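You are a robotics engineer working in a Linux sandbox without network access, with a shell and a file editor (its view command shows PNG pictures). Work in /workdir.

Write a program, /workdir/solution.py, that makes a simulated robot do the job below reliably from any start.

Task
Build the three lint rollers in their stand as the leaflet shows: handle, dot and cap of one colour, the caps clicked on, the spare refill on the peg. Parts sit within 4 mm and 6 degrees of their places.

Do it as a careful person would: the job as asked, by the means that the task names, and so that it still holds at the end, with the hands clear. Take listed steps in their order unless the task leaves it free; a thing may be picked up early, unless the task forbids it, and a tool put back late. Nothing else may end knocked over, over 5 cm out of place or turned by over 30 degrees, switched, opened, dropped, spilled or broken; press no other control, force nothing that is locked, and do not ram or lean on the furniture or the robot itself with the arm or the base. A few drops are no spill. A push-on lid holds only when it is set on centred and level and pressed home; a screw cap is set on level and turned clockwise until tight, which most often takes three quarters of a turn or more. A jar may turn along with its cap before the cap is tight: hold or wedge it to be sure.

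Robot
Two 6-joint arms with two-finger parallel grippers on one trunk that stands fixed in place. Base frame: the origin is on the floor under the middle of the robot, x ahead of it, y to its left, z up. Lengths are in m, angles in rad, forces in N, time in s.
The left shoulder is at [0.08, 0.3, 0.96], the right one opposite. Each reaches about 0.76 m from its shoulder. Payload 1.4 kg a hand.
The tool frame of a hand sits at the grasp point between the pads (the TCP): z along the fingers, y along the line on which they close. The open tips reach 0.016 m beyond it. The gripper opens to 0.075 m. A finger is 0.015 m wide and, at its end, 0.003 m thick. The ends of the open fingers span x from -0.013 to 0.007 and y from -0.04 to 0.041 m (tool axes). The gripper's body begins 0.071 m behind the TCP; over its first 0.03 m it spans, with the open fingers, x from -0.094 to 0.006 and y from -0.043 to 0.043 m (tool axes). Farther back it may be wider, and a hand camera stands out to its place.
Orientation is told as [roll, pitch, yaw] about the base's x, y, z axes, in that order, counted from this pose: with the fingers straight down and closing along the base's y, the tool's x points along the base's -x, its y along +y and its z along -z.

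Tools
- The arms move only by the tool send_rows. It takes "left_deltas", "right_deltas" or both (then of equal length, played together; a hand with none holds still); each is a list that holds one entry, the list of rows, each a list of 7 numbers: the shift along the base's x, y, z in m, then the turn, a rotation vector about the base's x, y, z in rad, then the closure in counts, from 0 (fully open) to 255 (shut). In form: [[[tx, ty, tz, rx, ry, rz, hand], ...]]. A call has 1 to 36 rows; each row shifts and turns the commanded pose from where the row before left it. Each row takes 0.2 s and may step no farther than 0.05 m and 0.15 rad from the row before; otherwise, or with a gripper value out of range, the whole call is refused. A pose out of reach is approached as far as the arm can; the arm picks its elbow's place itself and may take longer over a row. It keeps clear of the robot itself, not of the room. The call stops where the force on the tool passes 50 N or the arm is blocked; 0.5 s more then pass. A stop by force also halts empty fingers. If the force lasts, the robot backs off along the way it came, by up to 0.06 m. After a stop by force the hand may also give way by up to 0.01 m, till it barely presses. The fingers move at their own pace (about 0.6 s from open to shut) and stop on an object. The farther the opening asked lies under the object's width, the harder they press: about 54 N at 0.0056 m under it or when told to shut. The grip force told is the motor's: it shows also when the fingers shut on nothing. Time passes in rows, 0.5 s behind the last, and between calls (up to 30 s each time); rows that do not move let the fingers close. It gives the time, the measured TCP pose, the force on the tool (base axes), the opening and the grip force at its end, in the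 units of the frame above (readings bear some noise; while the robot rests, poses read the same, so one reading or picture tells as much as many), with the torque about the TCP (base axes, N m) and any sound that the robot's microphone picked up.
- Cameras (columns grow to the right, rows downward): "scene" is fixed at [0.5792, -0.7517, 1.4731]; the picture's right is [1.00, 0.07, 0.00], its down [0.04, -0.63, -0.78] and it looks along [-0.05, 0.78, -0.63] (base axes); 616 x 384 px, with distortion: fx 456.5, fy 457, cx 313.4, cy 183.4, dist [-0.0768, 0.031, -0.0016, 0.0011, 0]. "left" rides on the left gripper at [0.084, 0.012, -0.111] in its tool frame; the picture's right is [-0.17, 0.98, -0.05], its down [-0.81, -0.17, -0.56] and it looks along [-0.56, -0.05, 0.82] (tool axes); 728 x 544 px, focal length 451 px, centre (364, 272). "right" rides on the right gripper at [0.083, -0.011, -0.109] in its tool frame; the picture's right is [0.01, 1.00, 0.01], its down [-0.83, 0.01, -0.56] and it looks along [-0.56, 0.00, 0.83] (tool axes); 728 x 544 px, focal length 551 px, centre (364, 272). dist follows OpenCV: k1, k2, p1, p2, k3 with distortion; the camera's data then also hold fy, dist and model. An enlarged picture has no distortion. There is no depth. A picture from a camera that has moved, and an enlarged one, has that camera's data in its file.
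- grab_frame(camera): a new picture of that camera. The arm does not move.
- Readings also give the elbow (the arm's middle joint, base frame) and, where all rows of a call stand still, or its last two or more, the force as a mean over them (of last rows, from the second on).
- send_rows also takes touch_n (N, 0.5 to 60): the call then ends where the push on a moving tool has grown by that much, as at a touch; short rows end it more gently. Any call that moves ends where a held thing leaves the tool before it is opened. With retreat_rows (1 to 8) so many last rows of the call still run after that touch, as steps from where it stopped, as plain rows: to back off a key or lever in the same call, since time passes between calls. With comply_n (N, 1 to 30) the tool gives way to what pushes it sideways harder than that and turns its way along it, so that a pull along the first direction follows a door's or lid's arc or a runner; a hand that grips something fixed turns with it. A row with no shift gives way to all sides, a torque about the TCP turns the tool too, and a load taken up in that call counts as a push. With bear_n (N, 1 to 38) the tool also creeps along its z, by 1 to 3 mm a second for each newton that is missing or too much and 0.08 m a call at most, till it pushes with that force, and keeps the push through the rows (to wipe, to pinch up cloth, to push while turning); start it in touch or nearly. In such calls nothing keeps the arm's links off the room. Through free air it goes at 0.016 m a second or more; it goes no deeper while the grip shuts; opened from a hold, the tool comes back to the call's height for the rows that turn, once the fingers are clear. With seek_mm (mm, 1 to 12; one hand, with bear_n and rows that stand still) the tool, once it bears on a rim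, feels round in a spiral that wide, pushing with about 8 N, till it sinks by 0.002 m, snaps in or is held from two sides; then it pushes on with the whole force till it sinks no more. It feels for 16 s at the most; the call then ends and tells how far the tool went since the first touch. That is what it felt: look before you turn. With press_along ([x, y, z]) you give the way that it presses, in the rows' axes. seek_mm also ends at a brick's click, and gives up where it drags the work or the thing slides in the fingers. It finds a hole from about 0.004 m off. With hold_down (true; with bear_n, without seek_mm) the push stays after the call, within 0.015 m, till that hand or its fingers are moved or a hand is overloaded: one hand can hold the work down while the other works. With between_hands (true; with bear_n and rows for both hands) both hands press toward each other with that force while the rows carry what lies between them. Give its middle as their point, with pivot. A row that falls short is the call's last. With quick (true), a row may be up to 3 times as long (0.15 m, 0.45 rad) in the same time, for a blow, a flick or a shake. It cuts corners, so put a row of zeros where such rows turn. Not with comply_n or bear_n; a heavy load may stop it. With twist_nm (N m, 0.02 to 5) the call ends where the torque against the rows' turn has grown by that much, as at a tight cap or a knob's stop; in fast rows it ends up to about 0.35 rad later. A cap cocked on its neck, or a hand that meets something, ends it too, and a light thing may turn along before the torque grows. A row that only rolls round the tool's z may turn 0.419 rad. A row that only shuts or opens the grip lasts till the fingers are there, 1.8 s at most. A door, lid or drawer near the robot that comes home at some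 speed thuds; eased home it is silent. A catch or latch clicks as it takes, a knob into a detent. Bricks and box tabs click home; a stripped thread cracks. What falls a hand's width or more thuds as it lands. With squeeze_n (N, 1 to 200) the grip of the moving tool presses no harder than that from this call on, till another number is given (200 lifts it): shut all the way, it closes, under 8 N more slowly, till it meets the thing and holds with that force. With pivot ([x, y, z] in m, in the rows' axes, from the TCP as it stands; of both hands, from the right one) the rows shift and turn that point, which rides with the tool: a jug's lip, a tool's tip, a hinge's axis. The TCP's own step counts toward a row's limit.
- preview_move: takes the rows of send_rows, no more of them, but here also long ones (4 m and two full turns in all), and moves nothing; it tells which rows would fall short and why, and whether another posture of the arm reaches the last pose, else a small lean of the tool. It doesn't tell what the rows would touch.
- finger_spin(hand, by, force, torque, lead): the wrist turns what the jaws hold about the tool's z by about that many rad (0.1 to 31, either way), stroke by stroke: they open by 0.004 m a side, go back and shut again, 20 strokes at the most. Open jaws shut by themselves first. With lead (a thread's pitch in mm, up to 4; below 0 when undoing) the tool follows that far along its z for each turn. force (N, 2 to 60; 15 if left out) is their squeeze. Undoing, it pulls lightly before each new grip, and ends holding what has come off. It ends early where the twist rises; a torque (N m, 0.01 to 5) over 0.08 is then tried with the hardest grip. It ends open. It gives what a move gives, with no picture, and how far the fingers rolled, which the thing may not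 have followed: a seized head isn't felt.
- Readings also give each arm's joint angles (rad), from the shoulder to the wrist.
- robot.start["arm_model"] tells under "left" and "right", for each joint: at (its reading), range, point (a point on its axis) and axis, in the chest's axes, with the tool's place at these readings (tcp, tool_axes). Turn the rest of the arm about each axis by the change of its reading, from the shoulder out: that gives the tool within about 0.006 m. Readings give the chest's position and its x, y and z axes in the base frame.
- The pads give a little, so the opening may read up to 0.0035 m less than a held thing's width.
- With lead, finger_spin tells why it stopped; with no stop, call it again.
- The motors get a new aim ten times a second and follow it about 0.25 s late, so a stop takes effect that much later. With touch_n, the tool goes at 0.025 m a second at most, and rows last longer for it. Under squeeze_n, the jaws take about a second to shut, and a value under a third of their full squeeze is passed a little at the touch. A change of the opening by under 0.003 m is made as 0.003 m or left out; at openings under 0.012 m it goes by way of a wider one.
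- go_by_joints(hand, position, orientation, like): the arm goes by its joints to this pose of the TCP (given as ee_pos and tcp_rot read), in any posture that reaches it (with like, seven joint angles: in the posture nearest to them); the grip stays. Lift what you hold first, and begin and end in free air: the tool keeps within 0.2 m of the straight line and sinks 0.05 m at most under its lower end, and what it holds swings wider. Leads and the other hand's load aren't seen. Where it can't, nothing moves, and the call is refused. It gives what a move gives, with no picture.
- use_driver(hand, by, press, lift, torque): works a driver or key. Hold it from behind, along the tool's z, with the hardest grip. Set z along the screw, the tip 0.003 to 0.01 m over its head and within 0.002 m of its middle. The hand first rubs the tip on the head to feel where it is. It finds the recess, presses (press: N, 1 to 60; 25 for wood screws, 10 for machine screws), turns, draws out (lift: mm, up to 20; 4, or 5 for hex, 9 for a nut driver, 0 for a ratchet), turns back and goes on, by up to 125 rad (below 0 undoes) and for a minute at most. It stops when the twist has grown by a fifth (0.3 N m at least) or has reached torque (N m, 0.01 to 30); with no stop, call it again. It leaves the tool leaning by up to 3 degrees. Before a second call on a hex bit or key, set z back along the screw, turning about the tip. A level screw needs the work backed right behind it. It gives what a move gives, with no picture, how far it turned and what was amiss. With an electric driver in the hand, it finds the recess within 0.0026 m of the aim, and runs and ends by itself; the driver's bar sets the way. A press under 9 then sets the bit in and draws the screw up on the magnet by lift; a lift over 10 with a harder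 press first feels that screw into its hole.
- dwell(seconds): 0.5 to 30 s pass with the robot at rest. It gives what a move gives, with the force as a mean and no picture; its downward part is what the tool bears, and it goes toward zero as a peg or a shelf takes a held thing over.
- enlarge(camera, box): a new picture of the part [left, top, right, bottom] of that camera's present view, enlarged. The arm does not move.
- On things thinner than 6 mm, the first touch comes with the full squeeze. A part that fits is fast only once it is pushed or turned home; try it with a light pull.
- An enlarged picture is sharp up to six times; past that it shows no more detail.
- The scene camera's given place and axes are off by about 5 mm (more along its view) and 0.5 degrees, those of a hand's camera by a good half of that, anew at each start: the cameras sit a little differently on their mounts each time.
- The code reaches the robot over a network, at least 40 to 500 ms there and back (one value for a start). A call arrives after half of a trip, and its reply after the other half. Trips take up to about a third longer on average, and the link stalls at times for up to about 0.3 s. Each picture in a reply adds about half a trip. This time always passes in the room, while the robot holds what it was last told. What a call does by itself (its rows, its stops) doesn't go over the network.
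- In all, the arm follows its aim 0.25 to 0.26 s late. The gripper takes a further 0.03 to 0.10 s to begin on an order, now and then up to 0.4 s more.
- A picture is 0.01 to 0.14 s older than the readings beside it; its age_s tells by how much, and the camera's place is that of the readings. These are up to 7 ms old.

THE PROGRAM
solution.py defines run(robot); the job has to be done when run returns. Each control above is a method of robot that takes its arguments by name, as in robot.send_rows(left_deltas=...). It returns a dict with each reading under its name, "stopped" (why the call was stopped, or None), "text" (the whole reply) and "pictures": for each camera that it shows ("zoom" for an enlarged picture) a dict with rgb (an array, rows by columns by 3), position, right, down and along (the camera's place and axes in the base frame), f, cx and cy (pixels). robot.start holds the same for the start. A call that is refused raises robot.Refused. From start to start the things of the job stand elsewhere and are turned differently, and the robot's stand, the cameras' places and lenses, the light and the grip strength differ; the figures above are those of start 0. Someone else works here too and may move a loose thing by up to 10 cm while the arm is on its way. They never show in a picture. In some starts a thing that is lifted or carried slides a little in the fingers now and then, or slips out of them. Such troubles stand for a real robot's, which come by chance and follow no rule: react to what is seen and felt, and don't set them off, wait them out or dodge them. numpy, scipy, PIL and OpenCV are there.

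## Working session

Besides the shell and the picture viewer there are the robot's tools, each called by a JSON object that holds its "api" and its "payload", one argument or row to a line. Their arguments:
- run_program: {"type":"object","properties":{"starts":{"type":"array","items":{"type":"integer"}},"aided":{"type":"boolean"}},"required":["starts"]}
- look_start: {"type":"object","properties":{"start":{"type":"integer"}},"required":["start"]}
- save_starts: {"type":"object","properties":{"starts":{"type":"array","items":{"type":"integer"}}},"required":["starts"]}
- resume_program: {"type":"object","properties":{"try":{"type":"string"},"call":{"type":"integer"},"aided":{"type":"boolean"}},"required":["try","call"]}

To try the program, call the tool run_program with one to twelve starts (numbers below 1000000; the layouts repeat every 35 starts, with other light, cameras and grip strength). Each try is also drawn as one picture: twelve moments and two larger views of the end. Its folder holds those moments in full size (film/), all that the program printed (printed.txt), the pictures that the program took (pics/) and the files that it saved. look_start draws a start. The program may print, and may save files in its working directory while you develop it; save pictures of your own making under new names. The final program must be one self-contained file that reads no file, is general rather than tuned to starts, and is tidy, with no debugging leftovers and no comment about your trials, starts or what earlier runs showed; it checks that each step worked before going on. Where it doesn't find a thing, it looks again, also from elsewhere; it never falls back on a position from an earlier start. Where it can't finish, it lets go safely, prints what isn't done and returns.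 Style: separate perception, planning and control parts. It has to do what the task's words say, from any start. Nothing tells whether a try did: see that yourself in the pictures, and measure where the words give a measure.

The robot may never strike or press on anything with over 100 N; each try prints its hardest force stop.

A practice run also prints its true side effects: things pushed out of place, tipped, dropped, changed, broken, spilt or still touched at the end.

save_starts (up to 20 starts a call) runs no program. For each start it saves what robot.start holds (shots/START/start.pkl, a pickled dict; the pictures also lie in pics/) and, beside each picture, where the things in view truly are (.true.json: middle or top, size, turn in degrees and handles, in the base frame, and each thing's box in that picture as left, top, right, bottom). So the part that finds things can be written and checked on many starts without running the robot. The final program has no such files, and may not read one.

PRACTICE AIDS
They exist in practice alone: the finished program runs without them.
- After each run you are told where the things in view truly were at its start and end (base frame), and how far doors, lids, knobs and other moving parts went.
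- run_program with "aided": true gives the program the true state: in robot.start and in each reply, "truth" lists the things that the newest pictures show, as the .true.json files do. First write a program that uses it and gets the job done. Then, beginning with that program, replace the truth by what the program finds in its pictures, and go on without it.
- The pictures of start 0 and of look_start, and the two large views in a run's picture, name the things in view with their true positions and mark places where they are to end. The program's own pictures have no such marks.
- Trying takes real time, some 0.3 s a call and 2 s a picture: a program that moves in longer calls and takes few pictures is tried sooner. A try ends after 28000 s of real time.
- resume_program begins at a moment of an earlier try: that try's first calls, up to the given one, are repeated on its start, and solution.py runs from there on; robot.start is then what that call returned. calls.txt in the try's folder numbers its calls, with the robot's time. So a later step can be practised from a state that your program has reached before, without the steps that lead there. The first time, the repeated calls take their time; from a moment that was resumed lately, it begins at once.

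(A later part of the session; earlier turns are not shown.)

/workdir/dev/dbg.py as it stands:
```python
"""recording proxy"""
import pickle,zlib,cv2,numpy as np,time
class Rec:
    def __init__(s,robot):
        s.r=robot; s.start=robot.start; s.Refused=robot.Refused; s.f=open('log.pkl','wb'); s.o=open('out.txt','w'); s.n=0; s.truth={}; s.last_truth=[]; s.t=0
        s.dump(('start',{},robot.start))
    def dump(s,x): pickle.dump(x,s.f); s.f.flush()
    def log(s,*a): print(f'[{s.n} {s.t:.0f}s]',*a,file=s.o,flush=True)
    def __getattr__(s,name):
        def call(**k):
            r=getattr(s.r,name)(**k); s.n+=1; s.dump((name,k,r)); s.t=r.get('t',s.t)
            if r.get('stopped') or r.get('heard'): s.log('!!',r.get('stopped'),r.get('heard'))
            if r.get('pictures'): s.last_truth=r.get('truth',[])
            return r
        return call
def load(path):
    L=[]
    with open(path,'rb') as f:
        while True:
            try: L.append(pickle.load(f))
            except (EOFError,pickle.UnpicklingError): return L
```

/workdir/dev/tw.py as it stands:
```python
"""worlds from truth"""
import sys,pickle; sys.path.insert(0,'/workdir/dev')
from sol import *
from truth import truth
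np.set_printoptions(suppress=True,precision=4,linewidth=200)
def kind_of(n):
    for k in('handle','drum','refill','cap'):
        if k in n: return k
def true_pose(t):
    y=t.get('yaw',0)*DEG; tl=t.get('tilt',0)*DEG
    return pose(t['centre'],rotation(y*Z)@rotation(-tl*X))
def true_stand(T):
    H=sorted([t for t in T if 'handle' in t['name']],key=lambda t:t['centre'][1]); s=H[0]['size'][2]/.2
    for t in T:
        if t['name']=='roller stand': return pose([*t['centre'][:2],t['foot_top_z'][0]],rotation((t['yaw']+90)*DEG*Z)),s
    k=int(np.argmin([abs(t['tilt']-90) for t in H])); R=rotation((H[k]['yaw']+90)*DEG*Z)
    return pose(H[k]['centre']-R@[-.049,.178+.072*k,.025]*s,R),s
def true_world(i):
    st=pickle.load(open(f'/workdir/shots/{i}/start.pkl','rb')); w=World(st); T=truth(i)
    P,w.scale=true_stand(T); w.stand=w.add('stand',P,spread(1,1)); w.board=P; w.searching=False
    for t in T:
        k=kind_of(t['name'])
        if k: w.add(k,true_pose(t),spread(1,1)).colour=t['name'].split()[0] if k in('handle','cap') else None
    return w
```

```bash
cd /workdir; cat dev/src/e_control.py dev/src/f_scout.py
```

```text
# ======================================================================================================
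# Control
# ======================================================================================================

class Setback(Exception):
    """A step did not work; it may be tried again."""


class Impasse(Setback):
    """A setback after which it is of no use to try again at once."""


class Driver:
    """Moves the arms. Their joints stick, so fine moves shake the commands within the friction."""
    FRICTION = np.array([6, 3, 12, 9, 8, 9]) * 1e-3  # how far a command may be off before its joint moves
    FRICTION_BY_LOAD = np.array([0, 1.35, 0, 0, 0, 0]) * 1e-3
    STIFFNESS = np.array([80, 80, 80, 10, 10, 10.0])
    SHUT = 255.0

    def __init__(self, robot, world):
        self.robot, self.world, self.reply = robot, world, robot.start
        self.aim = {arm: arm.joints for arm in world.arms.values()}  # where an arm would rest without friction
        self.closure = {arm: 0.0 for arm in world.arms.values()}
        self.sounds = ""

    def send(self, arm, postures, **options):
        poses = arm.kinematics.forward(np.array([self.aim[arm], *postures]))
        if not np.isfinite(poses).all():
            raise Setback("a pose is out of reach")
        rows = []
        for step in itertools.starmap(twist_between, itertools.pairwise(poses)):
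            count = 1 + int(max(length(step[:3]) / 0.049, length(step[3:]) / 0.149))
            rows += [[*(step / count).tolist(), self.closure[arm]]] * count
        for first in range(0, len(rows), 36):
            try:
                self.reply = self.robot.send_rows(**{f"{arm.side}_deltas": [rows[first:first + 36]]}, **options)
                self.world.read(self.reply)
                self.sounds += str(self.reply.get("heard", ""))
                trouble = self.reply["stopped"]
            except self.robot.Refused as refusal:
                trouble = f"refused: {refusal}"
            if trouble:
                self.aim[arm] = arm.joints
                raise Setback(f"the {arm.side} arm stopped ({trouble})")
        self.aim[arm] = postures[-1]

    def friction(self, arm, q):
        return self.FRICTION + self.FRICTION_BY_LOAD * abs(arm.kinematics.gravity(q))

    def shaken(self, arm, postures, amplitudes):
        """The postures with a shake that has these amplitudes, as multiples of the friction."""
        signs = (-1.0) ** np.arange(len(amplitudes), 0, -1)
        return postures + (amplitudes * signs)[:, None] * self.friction(arm, postures)

    def travel(self, arm, path, speed=0.16):
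        """Follows a path through free air, easing in and out at each corner."""
        postures = []
        for a, b in itertools.pairwise([self.aim[arm], *path]):
            count = 3 + int(max(length((b - a) * LEVERS) / (0.2 * speed), length(b - a) / 0.12))
            postures += list(a + np.outer(1 - np.cos(np.linspace(0, np.pi, count + 1)[1:]), b - a) / 2)
        self.send(arm, postures + list(self.shaken(arm, path[-1], np.linspace(1.5, 0, 9))))
        self.aim[arm] = arm.joints

    def reach(self, arm, posture):
        """Takes the arm to the posture by a free path. Tells whether there is one."""
        path = plan_path(self.world, arm, posture)
        if path:
            self.travel(arm, path)
        return bool(path)

    def rest(self, arm):
        return length(resting_posture(arm) - arm.joints) < 0.15 or self.reach(arm, resting_posture(arm))

    def go(self, arm, postures):
        """Takes the arm to the last of these postures, with the other arm clear of them all."""
        world, other = self.world, self.world.other(arm)
        needed = Solids().add_balls(envelope(world, arm, np.array(postures)))
        if needed.clearance(occupied(world, other, other.joints)) > 0.01 and self.reach(arm, postures[-1]):
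            return
        if not ((self.rest(other) or self.rest(arm) and self.rest(other)) and self.reach(arm, postures[-1])):
            raise Setback(f"no free path for the {arm.side} arm")

    def slide(self, arm, tool, speed=0.05):
        """Moves the tool along a straight line."""
        start = arm.tool(self.aim[arm])
        twist = twist_between(start, tool)
        count = 2 + int(length(twist[:3]) / (0.2 * speed))
        line = arm.solve(nudged(start, np.outer(np.minimum(np.arange(1, count + 9) / count, 1), twist)))
        self.send(arm, self.shaken(arm, line, np.r_[np.full(count, 1.2), np.linspace(1.4, 0, 8)]))

    def settle(self, arm, tool, tolerance, point=(0, 0, 0)):
        """Brings the tool in free air to a pose close by, till a point (tool axes) is within the tolerance."""
        for _ in range(3):
            self.aim[arm] = self.aim[arm] + 0.6 * (arm.joints - self.aim[arm]).clip(-0.012, 0.012)
            if length(((arm.tool() - tool) @ (*point, 1))[:3] / tolerance) < 1:
                break
            self.send(arm, self.shaken(arm, arm.solve(tool), np.linspace(1.5, 0, 12)))

    def press(self, arm, tool, force, point):
        """Holds the tool at a pose while it bears down on the point with this force."""
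        q = arm.solve(tool)
        torques = -force * arm.kinematics.jacobian(q + arm.bend(q), local(arm.base, point))[2]
        target = q + torques * (1 / self.STIFFNESS + arm.errors[Arm.SAG])
        ramp = np.r_[np.linspace(self.aim[arm], target, 7)[1:], [target] * 4]
        self.send(arm, self.shaken(arm, ramp, 0.8 * np.r_[np.ones(6), np.linspace(1, 0, 4)]))

    def skid(self, arm, point):
        """The level direction in which a point that the arm carries skids when it is pushed against a floor."""
        motion = arm.kinematics.jacobian(arm.joints + arm.bend(arm.joints), local(arm.base, point))[:3]
        return unit(motion / self.STIFFNESS @ motion[2] * [1, 1, 0])

    def open(self, arm, opening):
        self.closure[arm] = float(self.SHUT * np.clip(1 - opening / FULL_OPENING, 0, 1))
        self.send(arm, [self.aim[arm]] * 2, squeeze_n=200)

    def close(self, arm, force):
        self.closure[arm] = self.SHUT
        self.send(arm, [self.aim[arm]] * 2, squeeze_n=force)

    def holds_something(self, arm):
        return self.closure[arm] == self.SHUT and arm.opening > 0.0025

    def heard_click(self):
        return "snap" in self.sounds or "click" in self.sounds
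# ======================================================================================================
# Skills: looking about
# ======================================================================================================

# Turn from the arm's own direction, elevation and roll (rad), distance (m).
CALIBRATION_VIEWS = ((0, 0.9, 0, 0.42), (0.5, 1.0, 0.7, 0.34), (-0.5, 1.0, -0.7, 0.34), (-0.6, 0.6, 1.2, 0.33),
                     (0, 0.5, 0, 0.36), (0.6, 0.6, -1.2, 0.33), (0, 1.2, 0, 0.25))
# A point in the board's frame (m) and the turn from the arm's own direction (rad).
SURVEY_VIEWS = ((0.12, -0.25, 0.4), (0.04, -0.27, 0), (0.12, -0.25, -0.4), (-0.08, -0.27, -0.5), (-0.1, -0.12, 0.3),
                (0.04, -0.03, 0), (-0.1, 0.05, 0), (-0.08, 0.17, -0.3), (0.04, 0.17, -0.4), (-0.05, 0.27, 0),
                (-0.05, 0.27, 0.5))


class Scout:
    """Takes the cameras to where they see what is to be known."""

    def __init__(self, robot, world, driver):
        self.robot, self.world, self.driver = robot, world, driver
        self.dots = [[] for _ in DOTS]  # their tints
        self.last_seen = None  # the point on the table under a part that has just been lost

    def picture(self, arm):
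        return Picture(self.world, arm.side, self.robot.grab_frame(camera=arm.side)["pictures"][arm.side])

    def scene_picture(self, target, span):
        """The scene camera's view of so wide a span round the target, or None if it is out of view."""
        scene, seen = self.robot.start["pictures"]["scene"], local(self.world.camera("scene"), target)
        size = np.array(np.shape(scene["rgb"])[1::-1])
        pixel = scene["f"] * seen[:2] / seen[2] + (scene["cx"], scene["cy"])
        if np.any(abs(pixel - size / 2) > 0.52 * size):
            return None
        half = size * np.clip(scene["f"] * span / seen[2] / size[1], 1 / 6, 0.9) / 2
        middle = pixel.clip(half, size - half)
        reply = self.robot.enlarge(camera="scene", box=np.r_[middle - half, middle + half].astype(int).tolist())
        return Picture(self.world, "scene", reply["pictures"]["zoom"])

    def view(self, arm, target, turn=0.0, **wishes):
        """A picture of the target, turned by so much from the arm's own direction; None if the arm has no view."""
        posture = plan_view(self.world, arm, target, turn, **wishes)
        return self.picture(arm) if posture is not None and self.driver.reach(arm, posture) else None

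    def study(self, *pictures):
        """Corrects the world by the pictures. Returns the bodies that were seen."""
        seen = []
        for picture in filter(None, pictures):
            picture.locate(self.world)
            seen += observe(self.world, picture)
        return seen

    def look(self, *arms):
        """Looks with each of these hands from where it is."""
        return self.study(*map(self.picture, arms))

    def free_arm_near(self, point):
        return min(self.world.arms.values(),
                   key=lambda arm: len(self.world.carried(arm)) + length(arm.kinematics.points[0] - point))

    def look_for_stand(self):
        world = self.world
        for ahead, aside, arm in itertools.product((0.11, 0, 0.23), (0, 0.15), world.arms.values()):
            if not world.carried(arm):
                self.driver.rest(world.other(arm))
                target = between_arms(world) + (ahead, aside * np.sign(arm.kinematics.points[1, 1]), -0.3)
                picture = self.view(arm, target, elevation=1.0, distance=0.42)
                if picture and sight_stand(world, picture) and world.stand in self.study(picture):
                    return
        raise Impasse("the stand is nowhere to be seen")

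    def calibrate(self):
        """Looks at the stand from many postures, which tells the errors of the arms and their cameras."""
        world = self.world
        self.look_for_stand()
        for arm in world.arms.values():
            self.driver.rest(world.other(arm))
            for turn, elevation, roll, distance in CALIBRATION_VIEWS:
                middle = world.stand.pose[:3, 3]
                picture = self.view(arm, middle, turn, elevation=elevation, roll=roll, distance=distance)
                if picture and np.trace(world.doubt(world.stand, arm.side, middle)[:3, :3]) > 0.008 ** 2:
                    sight_stand(world, picture)
                if self.study(picture):
                    world.board = world.stand.pose
                    for dot, tint in dot_tints(world, picture).items():
                        self.dots[dot].append(tint)
        if not all(self.dots):
            raise Setback("the stand's dots were not all seen")

    def search(self):
        """Looks for the missing parts: first round the place where one was lost, then all over the table."""
        world, pictures, rounds = self.world, [], []
        if self.last_seen is not None:
            rounds.append([(self.last_seen, turn, 1.05) for turn in (0.5, 0, -0.5)])
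        for sign, elevation, size in ((1, 1.05, 1), (-1, 0.8, 1.4)):
            rounds.append([(transform(world.board, size * np.array([[x, y, 0]]))[0], sign * turn, elevation)
                           for x, y, turn in SURVEY_VIEWS])
        for views in rounds:
            for arm in world.arms.values():
                self.driver.rest(arm)
            try:
                world.searching = True
                for picture in filter(None, self.survey(views)):
                    self.study(picture)
                    pictures.append(picture)
            finally:
                world.searching = False
            find_parts(world, pictures)
            if not missing_kinds(world):
                break
        self.last_seen = None

    def survey(self, views):
        for arm, group in itertools.groupby(views, lambda view: self.free_arm_near(view[0])):
            for target, turn, elevation in group:
                yield self.view(arm, target, turn, elevation=elevation, distance=0.42)
            self.driver.rest(arm)
        for target, _, _ in views[1::4]:
            yield self.scene_picture(target, 0.42)

    def is_there(self, body):
        """Looks at a body from up to three sides."""
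        target = self.world.place(body)[:3, 3]
        arm = self.free_arm_near(target)
        for turn, elevation in ((0, 0.8), (0.6, 0.5), (-0.6, 1.0)):
            if body in self.study(self.view(arm, target, turn, elevation=elevation, distance=0.3)):
                return True
            self.driver.rest(self.world.other(arm))
        return False

    def check(self, bodies):
        """Makes sure that these bodies are where they are thought to be."""
        for body in bodies:
            if body.misses and not self.is_there(body):
                if body is self.world.stand:
                    self.look_for_stand()
                else:
                    self.lose(body)
                raise Setback(f"a {body.kind} is no longer where it was")

    def lose(self, body):
        self.last_seen = self.world.place(body)[:3, 3] * [1, 1, 0] + self.world.board[2, 3] * Z
        self.world.bodies.remove(body)
```

```bash
cd /workdir; cat dev/src/g_handling.py dev/src/h_job.py; cat dev/build.py dev/h2.py
```

```text
# ======================================================================================================
# Skills: handling the parts
# ======================================================================================================

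SQUEEZE = {"handle": 200, "drum": 40, "refill": 20, "cap": 200}  # N; 200 is the gripper's all
PRESS_STEPS = (6, 12, 18, 23, 28, 33, 38)  # N
# Where a part is set on its seat, try after try (mm): along the way that it skids, so that it skids in, and across.
ENTRY_TRIES = ((-2.5, 0), (-4, 1.5), (-4, -1.5), (-2.5, 0), (-3, 3), (-3, -3), (-6, 0))


class Hands:
    """Takes parts, sets them down, passes them on and fits them."""

    def __init__(self, world, driver, scout):
        self.world, self.driver, self.scout = world, driver, scout
        self.origins = {}  # the station at which each part was last taken

    def withdraw(self, arm, stroke):
        """Goes back to the top of the stroke, the way that the hand came."""
        for _ in range(3):
            tool = arm.tool()
            rise = (arm.tool(stroke.postures[-1]) - tool)[:3, 3] @ stroke.up
            try:
                return self.driver.slide(arm, shifted(tool, rise * stroke.up), 0.06)
            except Setback as setback:
                print(setback)

    def grasp(self, carry):
        """Comes down round the part, looking as it goes, and shuts the fingers on it."""
        world, driver, arm, body, stroke = self.world, self.driver, carry.arm, carry.body, carry.take

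        def tool_at(height):
            return shifted(stroke.part_at(world.place(body)) @ carry.grip.tool, height * stroke.up)

        for height, speed, tolerance in ((0.036, 0.06, (2, 2, 5)), (0.001, 0.035, 1.2 if body.kind == "cap" else 2)):
            driver.slide(arm, tool_at(height + 0.002), speed)
            if body not in self.scout.look(arm) and body.misses and not isinstance(body.carrier, Arm):
                raise Setback(f"the {body.kind} is not seen between the fingers")
            driver.settle(arm, tool_at(height), np.multiply(tolerance, MM))
        driver.close(arm, SQUEEZE[body.kind])
        if abs(arm.opening + 0.001 - carry.grip.width) > 0.004:
            driver.open(arm, max(stroke.opening, arm.opening + 0.008))
            body.misses += 1
            raise Setback(f"the fingers missed the {body.kind}")
        world.hand_to(body, arm)
        world.centre_in_hand(body)

    def take(self, carry):
        world, scout, arm, body, stroke = self.world, self.scout, carry.arm, carry.body, carry.take
        self.driver.open(arm, stroke.opening)
        self.driver.go(arm, stroke.postures)
        scout.study(scout.scene_picture(body.pose[:3, 3], 0.3), scout.picture(arm))
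        near = [other for other in world.carried(None) if length((other.pose - body.pose)[:3, 3]) < 0.25]
        if any(other.misses for other in near):
            scout.check(near)
            self.driver.go(arm, stroke.postures)
        if length((world.place(body) - stroke.part)[:3, 3]) > 0.006:
            raise Setback(f"the {body.kind} has shifted")
        self.origins[body] = stroke.station
        try:
            self.grasp(carry)
        finally:
            self.withdraw(arm, stroke)
        self.look_at_held(body)

    def look_at_held(self, body, *more_arms):
        """Measures how the part lies in the fingers."""
        arm = body.carrier
        if not self.driver.holds_something(arm):
            raise Setback(f"the {body.kind} slipped out of the fingers")
        pictures = [self.scout.picture(each) for each in (arm, *more_arms)]
        if body not in self.scout.study(*pictures):
            self.world.loosen(body.slots, spread((8, 1, 8), (2, 12, 2)))
            self.scout.study(*pictures)

    def bring(self, carry):
        """Takes the held part to the top of its stroke, and makes sure that it is still held as planned."""
        self.driver.go(carry.arm, carry.put.postures)
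        self.look_at_held(carry.body)
        change = carry.grip.tool @ carry.body.pose
        if length(change[:3, 3]) > 0.007 or angle_between(change[:3, 2], Z) > 7 * DEG:
            raise Setback(f"the {carry.body.kind} has slid in the fingers")

    def set_down(self, carry):
        arm, body, stroke = carry.arm, carry.body, carry.put
        self.bring(carry)
        tool = stroke.part @ invert(body.pose)
        try:
            self.driver.slide(arm, shifted(tool, 0.011 * Z))
            self.driver.settle(arm, shifted(tool, 0.009 * Z), 0.002)
            self.driver.slide(arm, shifted(tool, -0.002 * Z), 0.02)
            self.driver.open(arm, stroke.opening)
            self.world.put(body, stroke.part, spread(3, 1))
        finally:
            self.withdraw(arm, stroke)

    def put_away(self, body):
        carry = plan_parking(self.world, body, self.origins[body])
        if carry.arm is None:
            raise Impasse(f"there is no place to put the {body.kind} down")
        self.set_down(carry)

    def let_go(self, body):
        """Lowers the held part as far as there is room, and opens the hand there."""
        arm = body.carrier
        tools = shifted(arm.tool(), np.outer(np.arange(0, -0.4, -0.004), Z))
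        q = np.nan_to_num(arm.solve(tools))
        free = np.isfinite(strain(arm, q)) & (surroundings(self.world).clearance(occupied(self.world, arm, q)) > 0)
        self.driver.slide(arm, tools[max(free.argmin() - 1, 0)])
        self.driver.open(arm, arm.opening + 0.016)
        self.scout.lose(body)
        self.driver.slide(arm, tools[0])

    def hand_over(self, carry, goal):
        world, driver, giver, body = self.world, self.driver, carry.arm, carry.body
        driver.go(giver, carry.put.postures[::-1])
        self.look_at_held(body)
        station = replace(carry.put.station, pose=world.place(body))
        takeover = plan_takeover(world, body, station, goal, giver, giver.joints)
        if takeover.arm is None:
            raise Setback(f"the other hand cannot take the {body.kind}")
        driver.open(takeover.arm, takeover.take.opening)
        if not driver.reach(takeover.arm, takeover.take.postures[-1]):
            raise Setback(f"the other hand cannot get to the {body.kind}")
        self.look_at_held(body, takeover.arm)
        try:
            self.grasp(takeover)
        except Setback:
            self.withdraw(takeover.arm, takeover.take)
            raise
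        driver.open(giver, carry.put.opening)
        self.withdraw(giver, carry.put)
        driver.rest(giver)
        self.look_at_held(body)

    def tool_over(self, seat, carry, height, aside=0.0):
        """The tool's pose that has the held part so high over its seat."""
        place = shifted(seat.place(self.world) @ pose(height * Z), aside)
        return carry.put.part_at(place) @ invert(carry.body.pose)

    def line_up(self, seat, carry):
        """Brings the held part just over its seat, and has the other hand look at the two from two sides."""
        world, scout, arm, watcher = self.world, self.scout, carry.arm, self.world.other(carry.arm)
        height, stack = seat.entry(world) + 0.011, [seat.base(world), *world.carried(seat.base(world))]
        reserved = [carry.put.postures[-1], carry.put.postures[0], arm.solve(self.tool_over(seat, carry, height))]
        side = np.sign(np.cross(seat.mouth(world) - watcher.kinematics.points[0], watcher.tool()[:3, 2])[2])
        for turn in (0.65 * side, -0.65 * side):
            picture = scout.view(watcher, seat.mouth(world), turn, elevation=0.45, distance=0.28, reserved=reserved)
            seen = scout.study(picture or scout.scene_picture(seat.mouth(world), 0.25))
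            if any(body.misses for body in stack) and not any(body in seen for body in stack):
                world.stand.misses += 2
                raise Setback("the seat is not seen where it was")
            if turn * side > 0:
                self.driver.slide(arm, self.tool_over(seat, carry, height))
                world.loosen(carry.body.slots, spread(0.8, 0.4))
                scout.look(watcher)

    def enter(self, seat, carry, along, across):
        """Sets the held part's end on its seat, so far beside the middle, and tells whether it went in."""
        world, driver, arm = self.world, self.driver, carry.arm
        skid, entry = driver.skid(arm, seat.mouth(world)), seat.entry(world)
        aside = along * skid + across * np.cross(Z, skid)
        hover = self.tool_over(seat, carry, entry + 0.007, aside)
        driver.settle(arm, hover, MM * np.array([1.3, 1.3, 5]), local(hover, seat.mouth(world)))
        driver.slide(arm, self.tool_over(seat, carry, entry - 0.016, aside / 2), 0.012)
        if seat.kind == "cap":
            self.scout.look(world.other(arm))
            beside, above = seat.offset(world, carry.body)
            return driver.heard_click() or beside < 0.004 and above < 0.004 and self.press_home(seat, carry.body)
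        return seat.offset(world, carry.body)[1] < entry - 0.006

    def press_home(self, seat, body):
        """Bears down on the held part, harder step by step, till a cap clicks or another part is down."""
        world, driver, arm = self.world, self.driver, body.carrier
        home, point = shifted(arm.tool(), -seat.offset(world, body)[1] * Z), world.place(body)[:3, 3]
        try:
            for force in PRESS_STEPS if body.kind == "cap" else PRESS_STEPS[:2]:
                driver.press(arm, home, force, point)
                above = seat.offset(world, body)[1]
                if driver.heard_click() if body.kind == "cap" else above < 0:
                    return True
                if above < -0.004 - 0.0007 * force:  # more than the arm bends: the part is giving way in the fingers
                    break
            return False
        finally:
            driver.press(arm, home, 0, point)

    def insert(self, seat, carry):
        """Puts the held part on its seat and lets go of it. A cap is let go only when it has clicked."""
        world, driver, arm, body = self.world, self.driver, carry.arm, carry.body
        for attempt, (along, across) in enumerate(MM * np.array(ENTRY_TRIES)):
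            if attempt:
                driver.slide(arm, self.tool_over(seat, carry, seat.entry(world) + 0.011), 0.03)
                self.unsettle(seat)
                self.look_at_held(body, world.other(arm))
            if attempt % 3 == 0:
                self.line_up(seat, carry)
            if self.enter(seat, carry, along, across):
                if seat.kind != "cap":
                    driver.slide(arm, self.tool_over(seat, carry, carry.put.release), 0.04)
                return driver.open(arm, carry.put.opening)
        raise Setback("it does not go in")

    def unsettle(self, seat):
        """A touch may have shifted the stand a little, and tipped a handle in its socket."""
        self.world.loosen(self.world.stand.slots, spread((0.5, 0.5, 0), (0, 0, 0.2)))
        if seat.handle:
            self.world.loosen(seat.handle.part.slots, spread((0.4, 0.4, 0), 0.3))

    def press_again(self, seat):
        """Grips a part that is on its seat but not home, and presses it down."""
        world, body = self.world, seat.part
        station = replace(seat.station(world), pose=world.place(body), releases=(0.0,), either_end=False)
        takes = plan_takes(world, body, station, world.arms.values(), surroundings(world, [body]))
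        if not takes:
            raise Impasse("it cannot be gripped again")
        carry = min(takes, key=lambda take: take.cost)
        self.driver.open(carry.arm, carry.take.opening)
        self.driver.go(carry.arm, carry.take.postures)
        try:
            self.grasp(carry)
            self.press_home(seat, body)
        finally:
            self.driver.open(carry.arm, carry.take.opening)
            world.hand_to(body, seat.base(world))
            self.withdraw(carry.arm, carry.take)
# ======================================================================================================
# Job
# ======================================================================================================

MOVES_PER_SEAT = 12
PASSES = 3
TIME_LIMIT = 7000  # s


class Job:
    def __init__(self, robot):
        self.world = World(robot.start)
        self.driver = Driver(robot, self.world)
        self.scout = Scout(robot, self.world, self.driver)
        self.hands = Hands(self.world, self.driver, self.scout)
        self.seats = leaflet_steps()

    def held_parts(self):
        """The parts in the hands. One that has left its hand is lost."""
        held = [body for arm in self.world.arms.values() for body in self.world.carried(arm)]
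        for body in held:
            if not self.driver.holds_something(body.carrier):
                self.scout.lose(body)
        return [body for body in held if body in self.world.bodies]

    def parts_for(self, seat):
        """The parts that may go on the seat; only the one in hand, if there is one."""
        parts = [part for part in self.world.present(seat.kind) if not isinstance(part.carrier, Body)]
        if seat.dot is not None:
            match = parts_by_dot(self.world, seat.kind, self.scout.dots).get(seat.dot)
            parts = [part for part in parts if part is match]
        return [part for part in parts if part.carrier] or parts

    def inspect(self, seat, body, watcher, height):
        """Sees whether a part that was let go so high over its seat is on it, and whether it is home."""
        world, scout = self.world, self.scout
        self.hands.unsettle(seat)
        for rise in (0, height) if height > 0.01 else (0,):
            place = pose(seat.middle * MM * world.scale + rise * Z)
            world.put(body, place, spread((0.7, 0.7, 6), 0.5), seat.base(world))
            if watcher and body in scout.look(watcher) or scout.is_there(body):
                beside, above = seat.offset(world, body)
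                seat.part = body
                seat.done = beside < 0.004 and above < 0.003 and (seat.kind != "cap" or self.driver.heard_click())
                return
        seat.part = None
        scout.lose(body)

    def fit(self, seat, carry):
        driver, arm, body = self.driver, carry.arm, carry.body
        self.hands.bring(carry)
        try:
            self.hands.insert(seat, carry)
        finally:
            height = seat.offset(self.world, body)[1]
            if seat.kind == "cap" and driver.heard_click() and driver.holds_something(arm):
                driver.open(arm, carry.put.opening)
            self.hands.withdraw(arm, carry.put)
            if not driver.holds_something(arm):
                self.inspect(seat, body, self.world.other(arm), height)

    def advance(self, seat):
        """Does the next thing that brings a part to the seat."""
        world, scout, hands = self.world, self.scout, self.hands
        for body in self.held_parts():
            if seat.part or body not in self.parts_for(seat):
                hands.put_away(body)
        scout.check([body for body in world.carried(None) if body.misses > 1 or body in self.parts_for(seat)])
        if seat.part:
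            hands.press_again(seat)
            self.inspect(seat, seat.part, None, seat.offset(world, seat.part)[1])
            return
        if scout.last_seen is not None or not self.parts_for(seat):
            scout.search()
            if seat.kind in missing_kinds(world) and seat.tried:
                self.inspect(seat, world.add(seat.kind, pose(), np.zeros(6)), None, 0)
                scout.last_seen = None
                if seat.part:
                    return
        if not self.parts_for(seat):
            raise Impasse("its part is nowhere to be seen")
        goal = seat.station(world)
        carry = plan_next(world, self.parts_for(seat), goal)
        if carry.arm is None:
            raise Impasse("no way was found to bring its part there")
        if carry.take:
            hands.take(carry)
            if carry.body in self.parts_for(seat):
                return  # to plan again with the grip as it has turned out
        if carry.put.station is goal:
            seat.tried = True
            self.fit(seat, carry)
        elif carry.put.station.in_air:
            hands.hand_over(carry, goal)
        else:
            hands.set_down(carry)

    def fill(self, seat):
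        self.driver.sounds = ""
        for _ in range(MOVES_PER_SEAT):
            if seat.done or self.driver.reply["t"] > TIME_LIMIT:
                return
            try:
                self.advance(seat)
            except Setback as setback:
                print(f"{seat.name}: {setback}")
                if isinstance(setback, Impasse):
                    return

    def review(self):
        """Looks the whole stand over, and reopens the seats whose parts are not home."""
        world, scout, seen = self.world, self.scout, []
        for arm in world.arms.values():
            self.driver.rest(world.other(arm))
            seen += scout.study(scout.view(arm, world.on_stand(130 * Z), elevation=0.5, distance=0.4))
        for seat in self.seats:
            if seat.done and seat.kind in ("refill", "cap"):
                if seat.part in seen or scout.is_there(seat.part):
                    seat.done = max(seat.offset(world, seat.part)) < 0.004
                else:
                    scout.lose(seat.part)
                    seat.part, seat.done = None, False

    def clear_hands(self):
        for body in self.held_parts():
            try:
                self.hands.put_away(body)
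            except Impasse:
                self.hands.let_go(body)
        for arm in 2 * list(self.world.arms.values()):
            self.driver.rest(arm)

    def run(self):
        if all(persist(step) for step in (self.scout.calibrate, self.scout.search)):
            for _ in range(PASSES):
                for seat in self.seats:
                    if seat.after is None or seat.after.done:
                        self.fill(seat)
                persist(self.clear_hands)
                persist(self.review)
                if all(seat.done for seat in self.seats):
                    break
        persist(self.clear_hands)
        open_seats = [seat.name for seat in self.seats if not seat.done]
        print("Not done: " + ", ".join(open_seats) if open_seats else "All parts are in their places.")


def persist(step, times=3):
    """Repeats a step till it goes through. Tells whether it did."""
    for _ in range(times):
        try:
            step()
            return True
        except Setback as setback:
            print(setback)
    return False


def run(robot):
    Job(robot).run()
import glob,sys
def source(): return '\n\n'.join(open(f).read() for f in sorted(glob.glob('/workdir/dev/src/*.py')))
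if __name__=='__main__':
    s=source(); open('/workdir/dev/sol.py','w').write(s)
    if len(sys.argv)>1:
        if sys.argv[1]!='final': s+='\n\n'+open('/workdir/dev/'+sys.argv[1]).read()
        open('/workdir/solution.py','w').write(s)
import sys; sys.path.insert(0,'/workdir/dev')
import hook
def run(robot): hook.run(robot,globals())
```

```bash
cd /workdir; cat dev/hook.py dev/at.py dev/rj.py dev/ed.py
```

```text
import dbg,rj,pickle,numpy as np,cv2,os,time,traceback,resource
def run(robot,G,prepare=None):
    np.set_printoptions(suppress=True,precision=3,linewidth=220)
    r=dbg.Rec(robot); Job,Scout,Hands,Seat,D=(G[k] for k in('Job','Scout','Hands','Seat','Driver')); job=Job(r); w=job.world; os.makedirs('ov',exist_ok=True); G['print']=lambda *a:r.log('PRINT',*a); Arm=G['Arm']; length=G['length']
    nm=lambda b:b.kind[0]+str((b.slots[0]-67)//6); SN=open('snaps.pkl','wb')
    def wrap(cls,name,pre=None,post=None):
        f=cls[name] if isinstance(cls,dict) else getattr(cls,name)
        def g(*a,**k):
            if pre: pre(*a,**k)
            x=f(*a,**k)
            if post: post(x,*a,**k)
            return x
        if isinstance(cls,dict): cls[name]=g
        else: setattr(cls,name,g)
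    st={}
    def post_pic(x,p,*a): p.n=r.n; p.truth=r.last_truth
    wrap(G['Picture'],'__init__',post=post_pic)
    def pre_obs(w,p): st['m']={b:(b.misses,b.pose) for b in w.bodies}; st['q']={}; pickle.dump((p.n,rj.snap(w)),SN); SN.flush()
    wrap(G,'fit',post=lambda x,*a:st.__setitem__('f',x))
    wrap(G,'observe_body',post=lambda x,w,p,b:st['q'].__setitem__(b,st['f']))
    def true(p,b):
        T=[np.array(t['centre']) for t in p.truth if b.kind in t['name']]; c=w.place(b)[:3,3]
        e=min((c-t for t in T),key=length,default=None); return None if e is None or length(e)>.04 else e
    def post_obs(seen,w,p):
        im=cv2.cvtColor(p.rgb,cv2.COLOR_RGB2BGR).copy(); miss=[b for b in w.bodies if b.misses>st['m'][b][0]]
        mv=[f"{nm(b)}:{length((b.pose-st['m'][b][1])[:3,3])*1e3:.1f}mm,{np.degrees(G['angle_between'](b.pose[:3,2],st['m'][b][1][:3,2])):.1f}d" for b in seen if b.kind!='stand' and (length((b.pose-st['m'][b][1])[:3,3])>.0025 or G['angle_between'](b.pose[:3,2],st['m'][b][1][:3,2])>.04)]
        for b in seen+miss:
            P=w.place(b); o=G['Outline'](p,b.shape,P,w.scale,G['screens_for'](w,p,P,b.shape,b),8)
            for u in o.pixels: cv2.circle(im,tuple(np.round(u*16).astype(int)),12 if b in seen else 24,(255,0,255) if b in seen else (0,0,255),-1,cv2.LINE_AA,4)
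        cv2.putText(im,f'{p.n} {p.camera}',(5,25),0,.9,(0,255,255),2); cv2.imwrite(f'ov/{p.n:04d}.jpg',im); te=[]
        for b in seen:
            if isinstance(b.carrier,Arm) and b.carrier.side!=p.camera and st.get('seat'):
                e,f=true(p,b),true(p,st['seat'].base(w))
                if e is not None and f is not None: te=['err',((e-f)[:2]*1e3).round(1)]
        r.log('   pic',p.camera,' '.join(map(nm,seen)),*(['MISS',*[f"{nm(b)}:{st['q'][b].quality:.2f}" for b in miss]] if miss else []),*(['MOVED',*mv] if mv else []),*te)
    wrap(G,'observe',pre_obs,post_obs)
    pit=lambda T:np.degrees(np.arctan2(-T[2,2],-T[2,0]))
    def post_plan(c,w,parts,goal):
        pickle.dump((-r.n,rj.snap(w)),SN); SN.flush()
        r.log('  plan',f"{nm(c.body)} {c.arm.side} cost {c.cost:.1f} take {c.take and round(float(c.take.cost),1)} put {c.put.cost:.1f} pitch {pit(c.put.part@c.grip.tool):.0f} h {c.grip.tool[2,3]*1e3:.0f} rel {c.put.release} {'GOAL' if c.put.station is goal else 'AIR' if c.put.station.in_air else 'TABLE'}" if c.arm else 'NONE')
    wrap(G,'plan_next',post=post_plan)
    wrap(G,'plan_path',post=lambda x,*a:x or (r.log('  NOPATH',a[1].side,a[2]),pickle.dump((-r.n,rj.snap(w)),SN)))
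    def post_view(x,w,a,t,turn,**k):
        if x is None: return r.log('  NOVIEW',a.side)
        d=t-(a.tool(x)@a.mount)[:3,3]; r.log(f'    view {a.side} head {np.degrees(np.arctan2(d[1],d[0])):.0f} elev {np.degrees(np.arcsin(-d[2]/length(d))):.0f} d {length(d):.2f}')
    wrap(G,'plan_view',post=post_view)
    wrap(G,'find_parts',post=lambda x,*a:r.log('found',' '.join(f'{nm(b)}{w.place(b)[:3,3]}' for b in w.carried(None)),'missing',G['missing_kinds'](w),'scale',round(w.scale,3)))
    def pre_fill(s,seat): st['seat']=seat; st['was']=seat.done; seat.done or r.log('FILL',seat.name)
    wrap(Job,'fill',pre_fill,lambda x,s,seat:st['was'] or r.log('DONE' if seat.done else 'FAILED',seat.name))
    for C,ns in((Hands,('grasp','set_down','hand_over','press_again','line_up','put_away','let_go')),(Scout,('is_there','search')),(Job,('review',))):
        for n in ns: wrap(C,n,lambda s,*a,n=n:r.log('  '+n,nm(a[0]) if n=='is_there' else ''))
    wrap(Hands,'enter',post=lambda x,s,seat,c,a,b:r.log('  enter','ok' if x else 'NOTIN',a*1e3,b*1e3))
    wrap(Seat,'offset',post=lambda x,*a:r.log('    offset',(np.array(x)*1e3).round(1)))
    err=lambda a,T:((a.tool()-T)[:3,3]*1e3).round(1)
    wrap(D,'settle',post=lambda x,s,a,T,*k:r.log('    settle',err(a,T)))
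    wrap(D,'slide',post=lambda x,s,a,T,*k:r.log('    slide',err(a,T),'F',s.reply[a.side+'_ft_force']))
    wrap(D,'travel',post=lambda x,s,a,p,*k:r.log('    travel',a.side,len(p),err(a,a.tool(p[-1])),*(['FAR'] if length(err(a,a.tool(p[-1])))>14 else [])))
    wrap(D,'press',post=lambda x,s,a,T,F,*k,**kk:r.log('    press',F,err(a,T),'F',s.reply[a.side+'_ft_force']))
    wrap(D,'close',post=lambda x,s,a,F:r.log('    close',a.opening,s.reply[a.side+'_grasp_force']))
    t0=time.time(); c0=time.process_time()
    try:
        if prepare: prepare(job,r)
        job.run()
    except BaseException: r.log('CRASH',traceback.format_exc()); raise
    finally: r.log('END real',round(time.time()-t0),'cpu',round(time.process_time()-c0),'done',sum(s.done for s in job.seats),'MB',resource.getrusage(0).ru_maxrss//1024)
from tw import *
import dbg,sol,rj
class Run:
    def __init__(s,d): s.L=dbg.load(d+'/log.pkl'); s.S=dict(dbg.load(d+'/snaps.pkl'))
    def at(s,n):
        w=rj.restore(vars(sol),s.L[0][2],s.S[n]); name,k,r=s.L[n]
        return w,Picture(w,k['camera'],r['pictures']['zoom' if name=='enlarge' else k['camera']])
nm=lambda b:b.kind[0]+str((b.slots[0]-67)//6)
def body(w,n): return next(b for b in w.bodies if nm(b)==n)
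def crop(w,p,b,Ps,z=3,m=30):
    os=[Outline(p,b.shape,P,w.scale,screens_for(w,p,P,b.shape,b)) for P in Ps]; lo=(os[0].pixels.min(0)-m).clip(0).astype(int); hi=(os[0].pixels.max(0)+m).astype(int)
    im=cv2.resize(cv2.cvtColor(p.rgb,cv2.COLOR_RGB2BGR)[lo[1]:hi[1],lo[0]:hi[0]],None,fx=z,fy=z,interpolation=cv2.INTER_CUBIC)
    for o,c in zip(os,((0,0,255),(0,255,0))):
        for u in o.pixels: cv2.circle(im,tuple(np.round(((u-lo+.5)*z-.5)*16).astype(int)),24,c,-1,cv2.LINE_AA,4)
    return im
"""replay a run with its own code up to call N; save snapshot"""
import sys,pickle,dbg,numpy as np
class Stop(Exception): pass
def snap(w):
    ref=lambda c:None if c is None else c.side if hasattr(c,'side') else int(c.slots[0])
    return dict(cov=w.covariance.astype(np.float64),scale=w.scale,se=w.scene_error.copy(),board=w.board,searching=w.searching,
      arms={s:(a.errors.copy(),a.joints,a.opening) for s,a in w.arms.items()},bodies=[{**b.__dict__,'carrier':ref(b.carrier)} for b in w.bodies])
def restore(G,start,s):
    w=G['World'](start); w.covariance=s['cov'].copy(); w.scale=s['scale']; w.scene_error=s['se'].copy(); w.board=s['board']; w.searching=s['searching']
    for k,(e,q,o) in s['arms'].items(): a=w.arms[k]; a.errors,a.joints,a.opening=e.copy(),q,o
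    w.bodies=[G['Body'](**{k:v for k,v in b.items() if k in G['Body'].__dataclass_fields__}) for b in s['bodies']]; by={int(b.slots[0]):b for b in w.bodies}
    for b in w.bodies: b.carrier=w.arms.get(b.carrier) or by.get(b.carrier)
    w.stand=next((b for b in w.bodies if b.kind=='stand'),None); return w
if __name__=='__main__':
    d=sys.argv[1]; L=dbg.load(d+'/log.pkl'); G={'__name__':'__main__'}; exec(open(d+'/solution.py').read().split("import sys; sys.path")[0],G); S={}
    class Fake:
        start=L[0][2]; n=0; Refused=Stop
        def __getattr__(s,name):
            def f(**k):
                s.n+=1; assert L[s.n][0]==name,(s.n,name)
                if name!='send_rows': S[s.n]=snap(job.world)
                return L[s.n][2]
            return f
    job=G['Job'](Fake())
    try: job.run()
    finally:
        with open(d+'/snaps.pkl','wb') as f:
            for x in S.items(): pickle.dump(x,f)
        print(max(S))
def sub(p,*pairs):
    p='/workdir/dev/src/'+p if '/' not in p else p; s=open(p).read()
    for a,b in pairs:
        assert s.count(a)==1,(p,a,s.count(a)); s=s.replace(a,b)
    open(p,'w').write(s)
def cut(p,a,b,new):
    p='/workdir/dev/src/'+p if '/' not in p else p; s=open(p).read(); i=s.index(a); j=s.index(b,i) if b else len(s)
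    open(p,'w').write(s[:i]+new+s[j:])
```

```bash
cd /workdir; python3 dev/build.py h2.py; cat dev/dbg.py
```

```text
"""recording proxy"""
import pickle,zlib,cv2,numpy as np,time
class Rec:
    def __init__(s,robot):
        s.r=robot; s.start=robot.start; s.Refused=robot.Refused; s.f=open('log.pkl','wb'); s.o=open('out.txt','w'); s.n=0; s.truth={}; s.last_truth=[]; s.t=0
        s.dump(('start',{},robot.start))
    def dump(s,x): pickle.dump(x,s.f); s.f.flush()
    def log(s,*a): print(f'[{s.n} {s.t:.0f}s]',*a,file=s.o,flush=True)
    def __getattr__(s,name):
        def call(**k):
            r=getattr(s.r,name)(**k); s.n+=1; s.dump((name,k,r)); s.t=r.get('t',s.t)
            if r.get('stopped') or r.get('heard'): s.log('!!',r.get('stopped'),r.get('heard'))
            if r.get('pictures'): s.last_truth=r.get('truth',[])
            return r
        return call
def load(path):
    L=[]
    with open(path,'rb') as f:
        while True:
            try: L.append(pickle.load(f))
            except (EOFError,pickle.UnpicklingError): return L
```

{"api": "run_program", "payload": {
  "starts": [0,3,2,13],
  "aided": true
}}

```text
start 0: the program ran to its end; ended at 1543 s after 498 calls; force stops 0; side effects: none; picture: runs/014_start0/film.png
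truly, at the start (base frame, m): orange roller handle middle [0.511, 0.278, 0.769], turned -88.0 degrees; roller drum middle [0.471, -0.151, 0.792], turned 138.0 degrees; lint refill middle [0.496, -0.252, 0.792], turned -40.0 degrees; teal roller handle middle [0.514, 0.205, 0.769], turned -88.0 degrees; roller drum middle [0.543, -0.178, 0.792], turned -132.0 degrees; lint refill middle [0.529, -0.302, 0.792], turned 165.0 degrees; blue roller handle middle [0.508, 0.352, 0.769], turned -88.0 degrees; roller drum middle [0.721, -0.189, 0.786], turned 168.0 degrees; lint refill middle [0.569, -0.255, 0.792], turned -124.0 degrees; lint refill middle [0.691, -0.284, 0.792], turned 43.0 degrees; orange end cap middle [0.42, -0.085, 0.751], turned -150.0 degrees; teal end cap middle [0.444, 0.022, 0.751], turned 123.0 degrees; blue end cap middle [0.484, 0.134, 0.751], turned 90.0 degrees; label middle [0.533, 0.51, 0.813], turned -88.0 degrees; folded blue t-shirt middle [0.571, -0.476, 0.767]; folded blue t-shirt middle [0.564, -0.471, 0.747]
truly, at the end (base frame, m): orange roller handle middle [0.573, 0.129, 0.857], turned -78.0 degrees; lint refill middle [0.571, 0.129, 0.902], turned -7.0 degrees; teal roller handle middle [0.575, 0.06, 0.857], turned -72.0 degrees; lint refill middle [0.575, 0.06, 0.902], turned 168.0 degrees; blue roller handle middle [0.578, -0.008, 0.857], turned -126.0 degrees; lint refill middle [0.578, -0.008, 0.902], turned -94.0 degrees; lint refill middle [0.581, -0.077, 0.804], turned 73.0 degrees; orange end cap middle [0.572, 0.129, 0.96], turned -135.0 degrees; teal end cap middle [0.575, 0.06, 0.96], turned 129.0 degrees; blue end cap middle [0.578, -0.008, 0.96], turned 81.0 degrees; label middle [0.533, 0.51, 0.813], turned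 -88.0 degrees; folded blue t-shirt middle [0.571, -0.476, 0.767]; folded blue t-shirt middle [0.564, -0.471, 0.747]

start 3: the program ran to its end; ended at 2096 s after 723 calls; force stops 0; side effects: none; picture: runs/014_start3/film.png
truly, at the start (base frame, m): orange roller handle middle [0.565, 0.314, 0.768], turned -90.0 degrees; roller drum middle [0.659, -0.215, 0.791], turned -54.0 degrees; lint refill middle [0.437, -0.261, 0.791], turned -38.0 degrees; teal roller handle middle [0.565, 0.242, 0.768], turned -90.0 degrees; roller drum middle [0.544, -0.245, 0.791], turned -76.0 degrees; lint refill middle [0.615, -0.246, 0.791], turned 53.0 degrees; blue roller handle middle [0.566, 0.387, 0.768], turned -90.0 degrees; roller drum middle [0.574, -0.187, 0.791], turned 155.0 degrees; lint refill middle [0.47, -0.186, 0.791], turned -120.0 degrees; lint refill middle [0.728, -0.225, 0.791], turned 98.0 degrees; orange end cap middle [0.697, -0.023, 0.751], turned 100.0 degrees; teal end cap middle [0.494, 0.19, 0.751], turned 7.0 degrees; blue end cap middle [0.501, 0.061, 0.751], turned 180.0 degrees; roller parts board middle [0.583, 0.063, 0.753], turned -90.0 degrees; roller stand middle [0.612, 0.063, 0.77], turned -90.0 degrees; folded blue t-shirt middle [0.623, -0.433, 0.766]
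truly, at the end (base frame, m): orange roller handle middle [0.618, 0.164, 0.855], turned -96.0 degrees; lint refill middle [0.617, 0.097, 0.899], turned 46.0 degrees; teal roller handle middle [0.618, 0.096, 0.855], turned -98.0 degrees; lint refill middle [0.616, -0.04, 0.803], turned -172.0 degrees; blue roller handle middle [0.617, 0.029, 0.855], turned -98.0 degrees; lint refill middle [0.619, 0.164, 0.899], turned -82.0 degrees; lint refill middle [0.617, 0.028, 0.899], turned 120.0 degrees; orange end cap middle [0.618, 0.164, 0.956], turned 138.0 degrees; teal end cap middle [0.618, 0.096, 0.956], turned -15.0 degrees; blue end cap middle [0.617, 0.029, 0.956], turned 180.0 degrees; folded blue t-shirt middle [0.623, -0.433, 0.766]
truly, parts that move: dispatch carton front flap turns from -90 (shut) to 60 (open) degrees: 6 at the start, 6 to 6 on the way, 6 at the end

start 2: the program ran to its end; ended at 1397 s after 475 calls; force stops 0; side effects: none; picture: runs/014_start2/film.png
truly, at the start (base frame, m): orange roller handle middle [0.437, 0.194, 0.761], turned -84.0 degrees; roller drum middle [0.386, -0.405, 0.787], turned 8.0 degrees; lint refill middle [0.325, -0.412, 0.787], turned -23.0 degrees; teal roller handle middle [0.435, 0.111, 0.763], turned -91.0 degrees; roller drum middle [0.66, -0.275, 0.75], turned -90.0 degrees; lint refill middle [0.62, -0.395, 0.783], turned 89.0 degrees; blue roller handle middle [0.44, 0.267, 0.761], turned -83.0 degrees; roller drum middle [0.377, -0.351, 0.787], turned -109.0 degrees; lint refill middle [0.46, -0.357, 0.787], turned -145.0 degrees; lint refill middle [0.547, -0.358, 0.787], turned 100.0 degrees; orange end cap middle [0.403, 0.02, 0.746], turned -137.0 degrees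; teal end cap middle [0.367, -0.077, 0.746], turned 139.0 degrees; blue end cap middle [0.587, -0.125, 0.746], turned -26.0 degrees; folded blue t-shirt middle [0.435, -0.578, 0.761]; folded blue t-shirt middle [0.429, -0.572, 0.742]; roller parts board middle [0.451, -0.07, 0.748], turned -91.0 degrees
truly, at the end (base frame, m): orange roller handle middle [0.487, 0.032, 0.851], turned -104.0 degrees; lint refill middle [0.483, -0.172, 0.798], turned 0.0 degrees; teal roller handle middle [0.486, -0.036, 0.851], turned -121.0 degrees; lint refill middle [0.485, -0.103, 0.896], turned 129.0 degrees; blue roller handle middle [0.484, -0.104, 0.851], turned -145.0 degrees; lint refill middle [0.486, -0.035, 0.896], turned -80.0 degrees; lint refill middle [0.489, 0.032, 0.896], turned 178.0 degrees; orange end cap middle [0.487, 0.032, 0.953], turned -160.0 degrees; teal end cap middle [0.486, -0.036, 0.953], turned 138.0 degrees; blue end cap middle [0.484, -0.104, 0.953], turned -34.0 degrees; label middle [0.473, 0.415, 0.808], turned -91.0 degrees; label feeder middle [0.528, 0.414, 0.77], turned -91.0 degrees; roller stand middle [0.48, -0.07, 0.765], turned -91.0 degrees; folded blue t-shirt middle [0.435, -0.578, 0.761]; roller parts board middle [0.451, -0.07, 0.748], turned -91.0 degrees; folded blue t-shirt middle [0.429, -0.572, 0.742]

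start 13: the program ran to its end; ended at 1370 s after 459 calls; force stops 0; side effects: none; picture: runs/014_start13/film.png
truly, at the start (base frame, m): orange roller handle middle [0.512, 0.21, 0.772], turned -94.0 degrees; roller drum middle [0.5, -0.379, 0.795], turned 148.0 degrees; lint refill middle [0.366, -0.27, 0.795], turned 131.0 degrees; teal roller handle middle [0.507, 0.139, 0.772], turned -94.0 degrees; roller drum middle [0.426, -0.294, 0.795], turned 30.0 degrees; lint refill middle [0.407, -0.35, 0.795], turned 17.0 degrees; blue roller handle middle [0.517, 0.282, 0.772], turned -94.0 degrees; roller drum middle [0.55, -0.257, 0.795], turned -112.0 degrees; lint refill middle [0.668, -0.266, 0.792], turned -6.0 degrees; lint refill middle [0.63, -0.328, 0.795], turned -131.0 degrees; orange end cap middle [0.659, -0.17, 0.754], turned 164.0 degrees; teal end cap middle [0.446, 0.055, 0.755], turned -78.0 degrees; blue end cap middle [0.427, -0.011, 0.755], turned 25.0 degrees; folded blue t-shirt middle [0.521, -0.539, 0.77]; folded blue t-shirt middle [0.513, -0.535, 0.751]; roller parts board middle [0.515, -0.039, 0.757], turned -94.0 degrees
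truly, at the end (base frame, m): orange roller handle middle [0.555, 0.058, 0.858], turned -72.0 degrees; lint refill middle [0.542, -0.141, 0.806], turned -117.0 degrees; teal roller handle middle [0.551, -0.008, 0.858], turned -91.0 degrees; lint refill middle [0.547, -0.075, 0.902], turned 92.0 degrees; blue roller handle middle [0.546, -0.075, 0.858], turned -86.0 degrees; lint refill middle [0.55, -0.009, 0.902], turned -3.0 degrees; lint refill middle [0.555, 0.057, 0.902], turned -127.0 degrees; orange end cap middle [0.555, 0.058, 0.958], turned 175.0 degrees; teal end cap middle [0.551, -0.008, 0.958], turned -85.0 degrees; blue end cap middle [0.546, -0.075, 0.958], turned 9.0 degrees; label middle [0.558, 0.444, 0.817], turned -94.0 degrees; folded blue t-shirt middle [0.521, -0.539, 0.77]; folded blue t-shirt middle [0.513, -0.535, 0.751]; label feeder middle [0.613, 0.44, 0.779], turned -94.0 degrees
```

```bash
cd /workdir; cp -r dev/src dev/src_014; for s in 0 3 2 13; do echo == $s; grep -E "DONE|FAILED|PRINT|NOTIN|NOPATH|NOVIEW|FAR|CRASH|!!|END" runs/014_start$s/out.txt | cut -c1-150; done
```

```text
== 0
[93 307s] DONE the left handle
[128 412s] DONE the middle handle
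[158 500s] DONE the right handle
[185 585s] DONE the left drum
[217 689s] DONE the middle drum
[247 787s] DONE the right drum
[277 886s] DONE the left refill
[306 981s]   enter NOTIN -2.5 0.0
[317 1014s] DONE the middle refill
[346 1100s] DONE the right refill
[373 1176s]   enter NOTIN -2.5 0.0
[377 1185s] !! None snap
[384 1202s] DONE the left cap
[412 1284s]   enter NOTIN -2.5 0.0
[421 1306s] !! None snap
[425 1314s] DONE the middle cap
[456 1413s] !! None snap
[460 1419s] DONE the right cap
[490 1507s] DONE the spare refill
[498 1543s] PRINT All parts are in their places.
[498 1543s] END real 1869 cpu 66 done 13 MB 246
== 3
[109 346s] DONE the left handle
[157 499s]   enter NOTIN -2.5 0.0
[167 528s] DONE the middle handle
[199 616s] DONE the right handle
[229 704s] DONE the left drum
[256 783s] PRINT the middle drum: the drum has shifted
[284 854s] DONE the middle drum
[296 882s] PRINT the right drum: the fingers missed the drum
[313 925s] PRINT the right drum: the fingers missed the drum
[326 956s] PRINT the right drum: the fingers missed the drum
[340 989s] PRINT the right drum: the fingers missed the drum
[370 1075s] !! None thud
[386 1127s] PRINT the right drum: a refill is no longer where it was
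[451 1328s] DONE the right drum
[478 1406s] DONE the left refill
[507 1492s] DONE the middle refill
[535 1573s] DONE the right refill
[587 1719s] !! None snap
[591 1724s] DONE the left cap
[618 1794s] !! None snap
[625 1810s] DONE the middle cap
[657 1895s] !! None snap
[661 1902s] DONE the right cap
[715 2060s] DONE the spare refill
[723 2096s] PRINT All parts are in their places.
[723 2096s] END real 2427 cpu 187 done 13 MB 278
== 2
[92 307s] DONE the left handle
[123 400s] DONE the middle handle
[151 485s] DONE the right handle
[182 580s] DONE the left drum
[213 673s] DONE the middle drum
[243 756s] DONE the right drum
[274 849s] DONE the left refill
[301 928s]   enter NOTIN -2.5 0.0
[306 941s]   enter NOTIN -4.0 1.5
[315 964s] DONE the middle refill
[342 1038s] DONE the right refill
[366 1104s] !! None snap
[370 1109s] DONE the left cap
[395 1182s] !! None snap
[399 1188s] DONE the middle cap
[427 1261s]   enter NOTIN -2.5 0.0
[435 1280s] !! None snap
[439 1288s] DONE the right cap
[467 1361s] DONE the spare refill
[475 1397s] PRINT All parts are in their places.
[475 1397s] END real 1734 cpu 89 done 13 MB 235
== 13
[89 293s] DONE the left handle
[117 368s] DONE the middle handle
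[145 456s]   enter NOTIN -2.5 0.0
[155 482s] DONE the right handle
[187 580s] DONE the left drum
[214 656s] DONE the middle drum
[242 737s] DONE the right drum
[274 842s] DONE the left refill
[303 930s] DONE the middle refill
[331 1010s] DONE the right refill
[359 1094s] !! None snap
[363 1100s] DONE the left cap
[391 1175s] !! None snap
[395 1183s] DONE the middle cap
[420 1255s] !! None snap
[424 1260s] DONE the right cap
[451 1335s] DONE the spare refill
[459 1370s] PRINT All parts are in their places.
[459 1370s] END real 1676 cpu 68 done 13 MB 232
```

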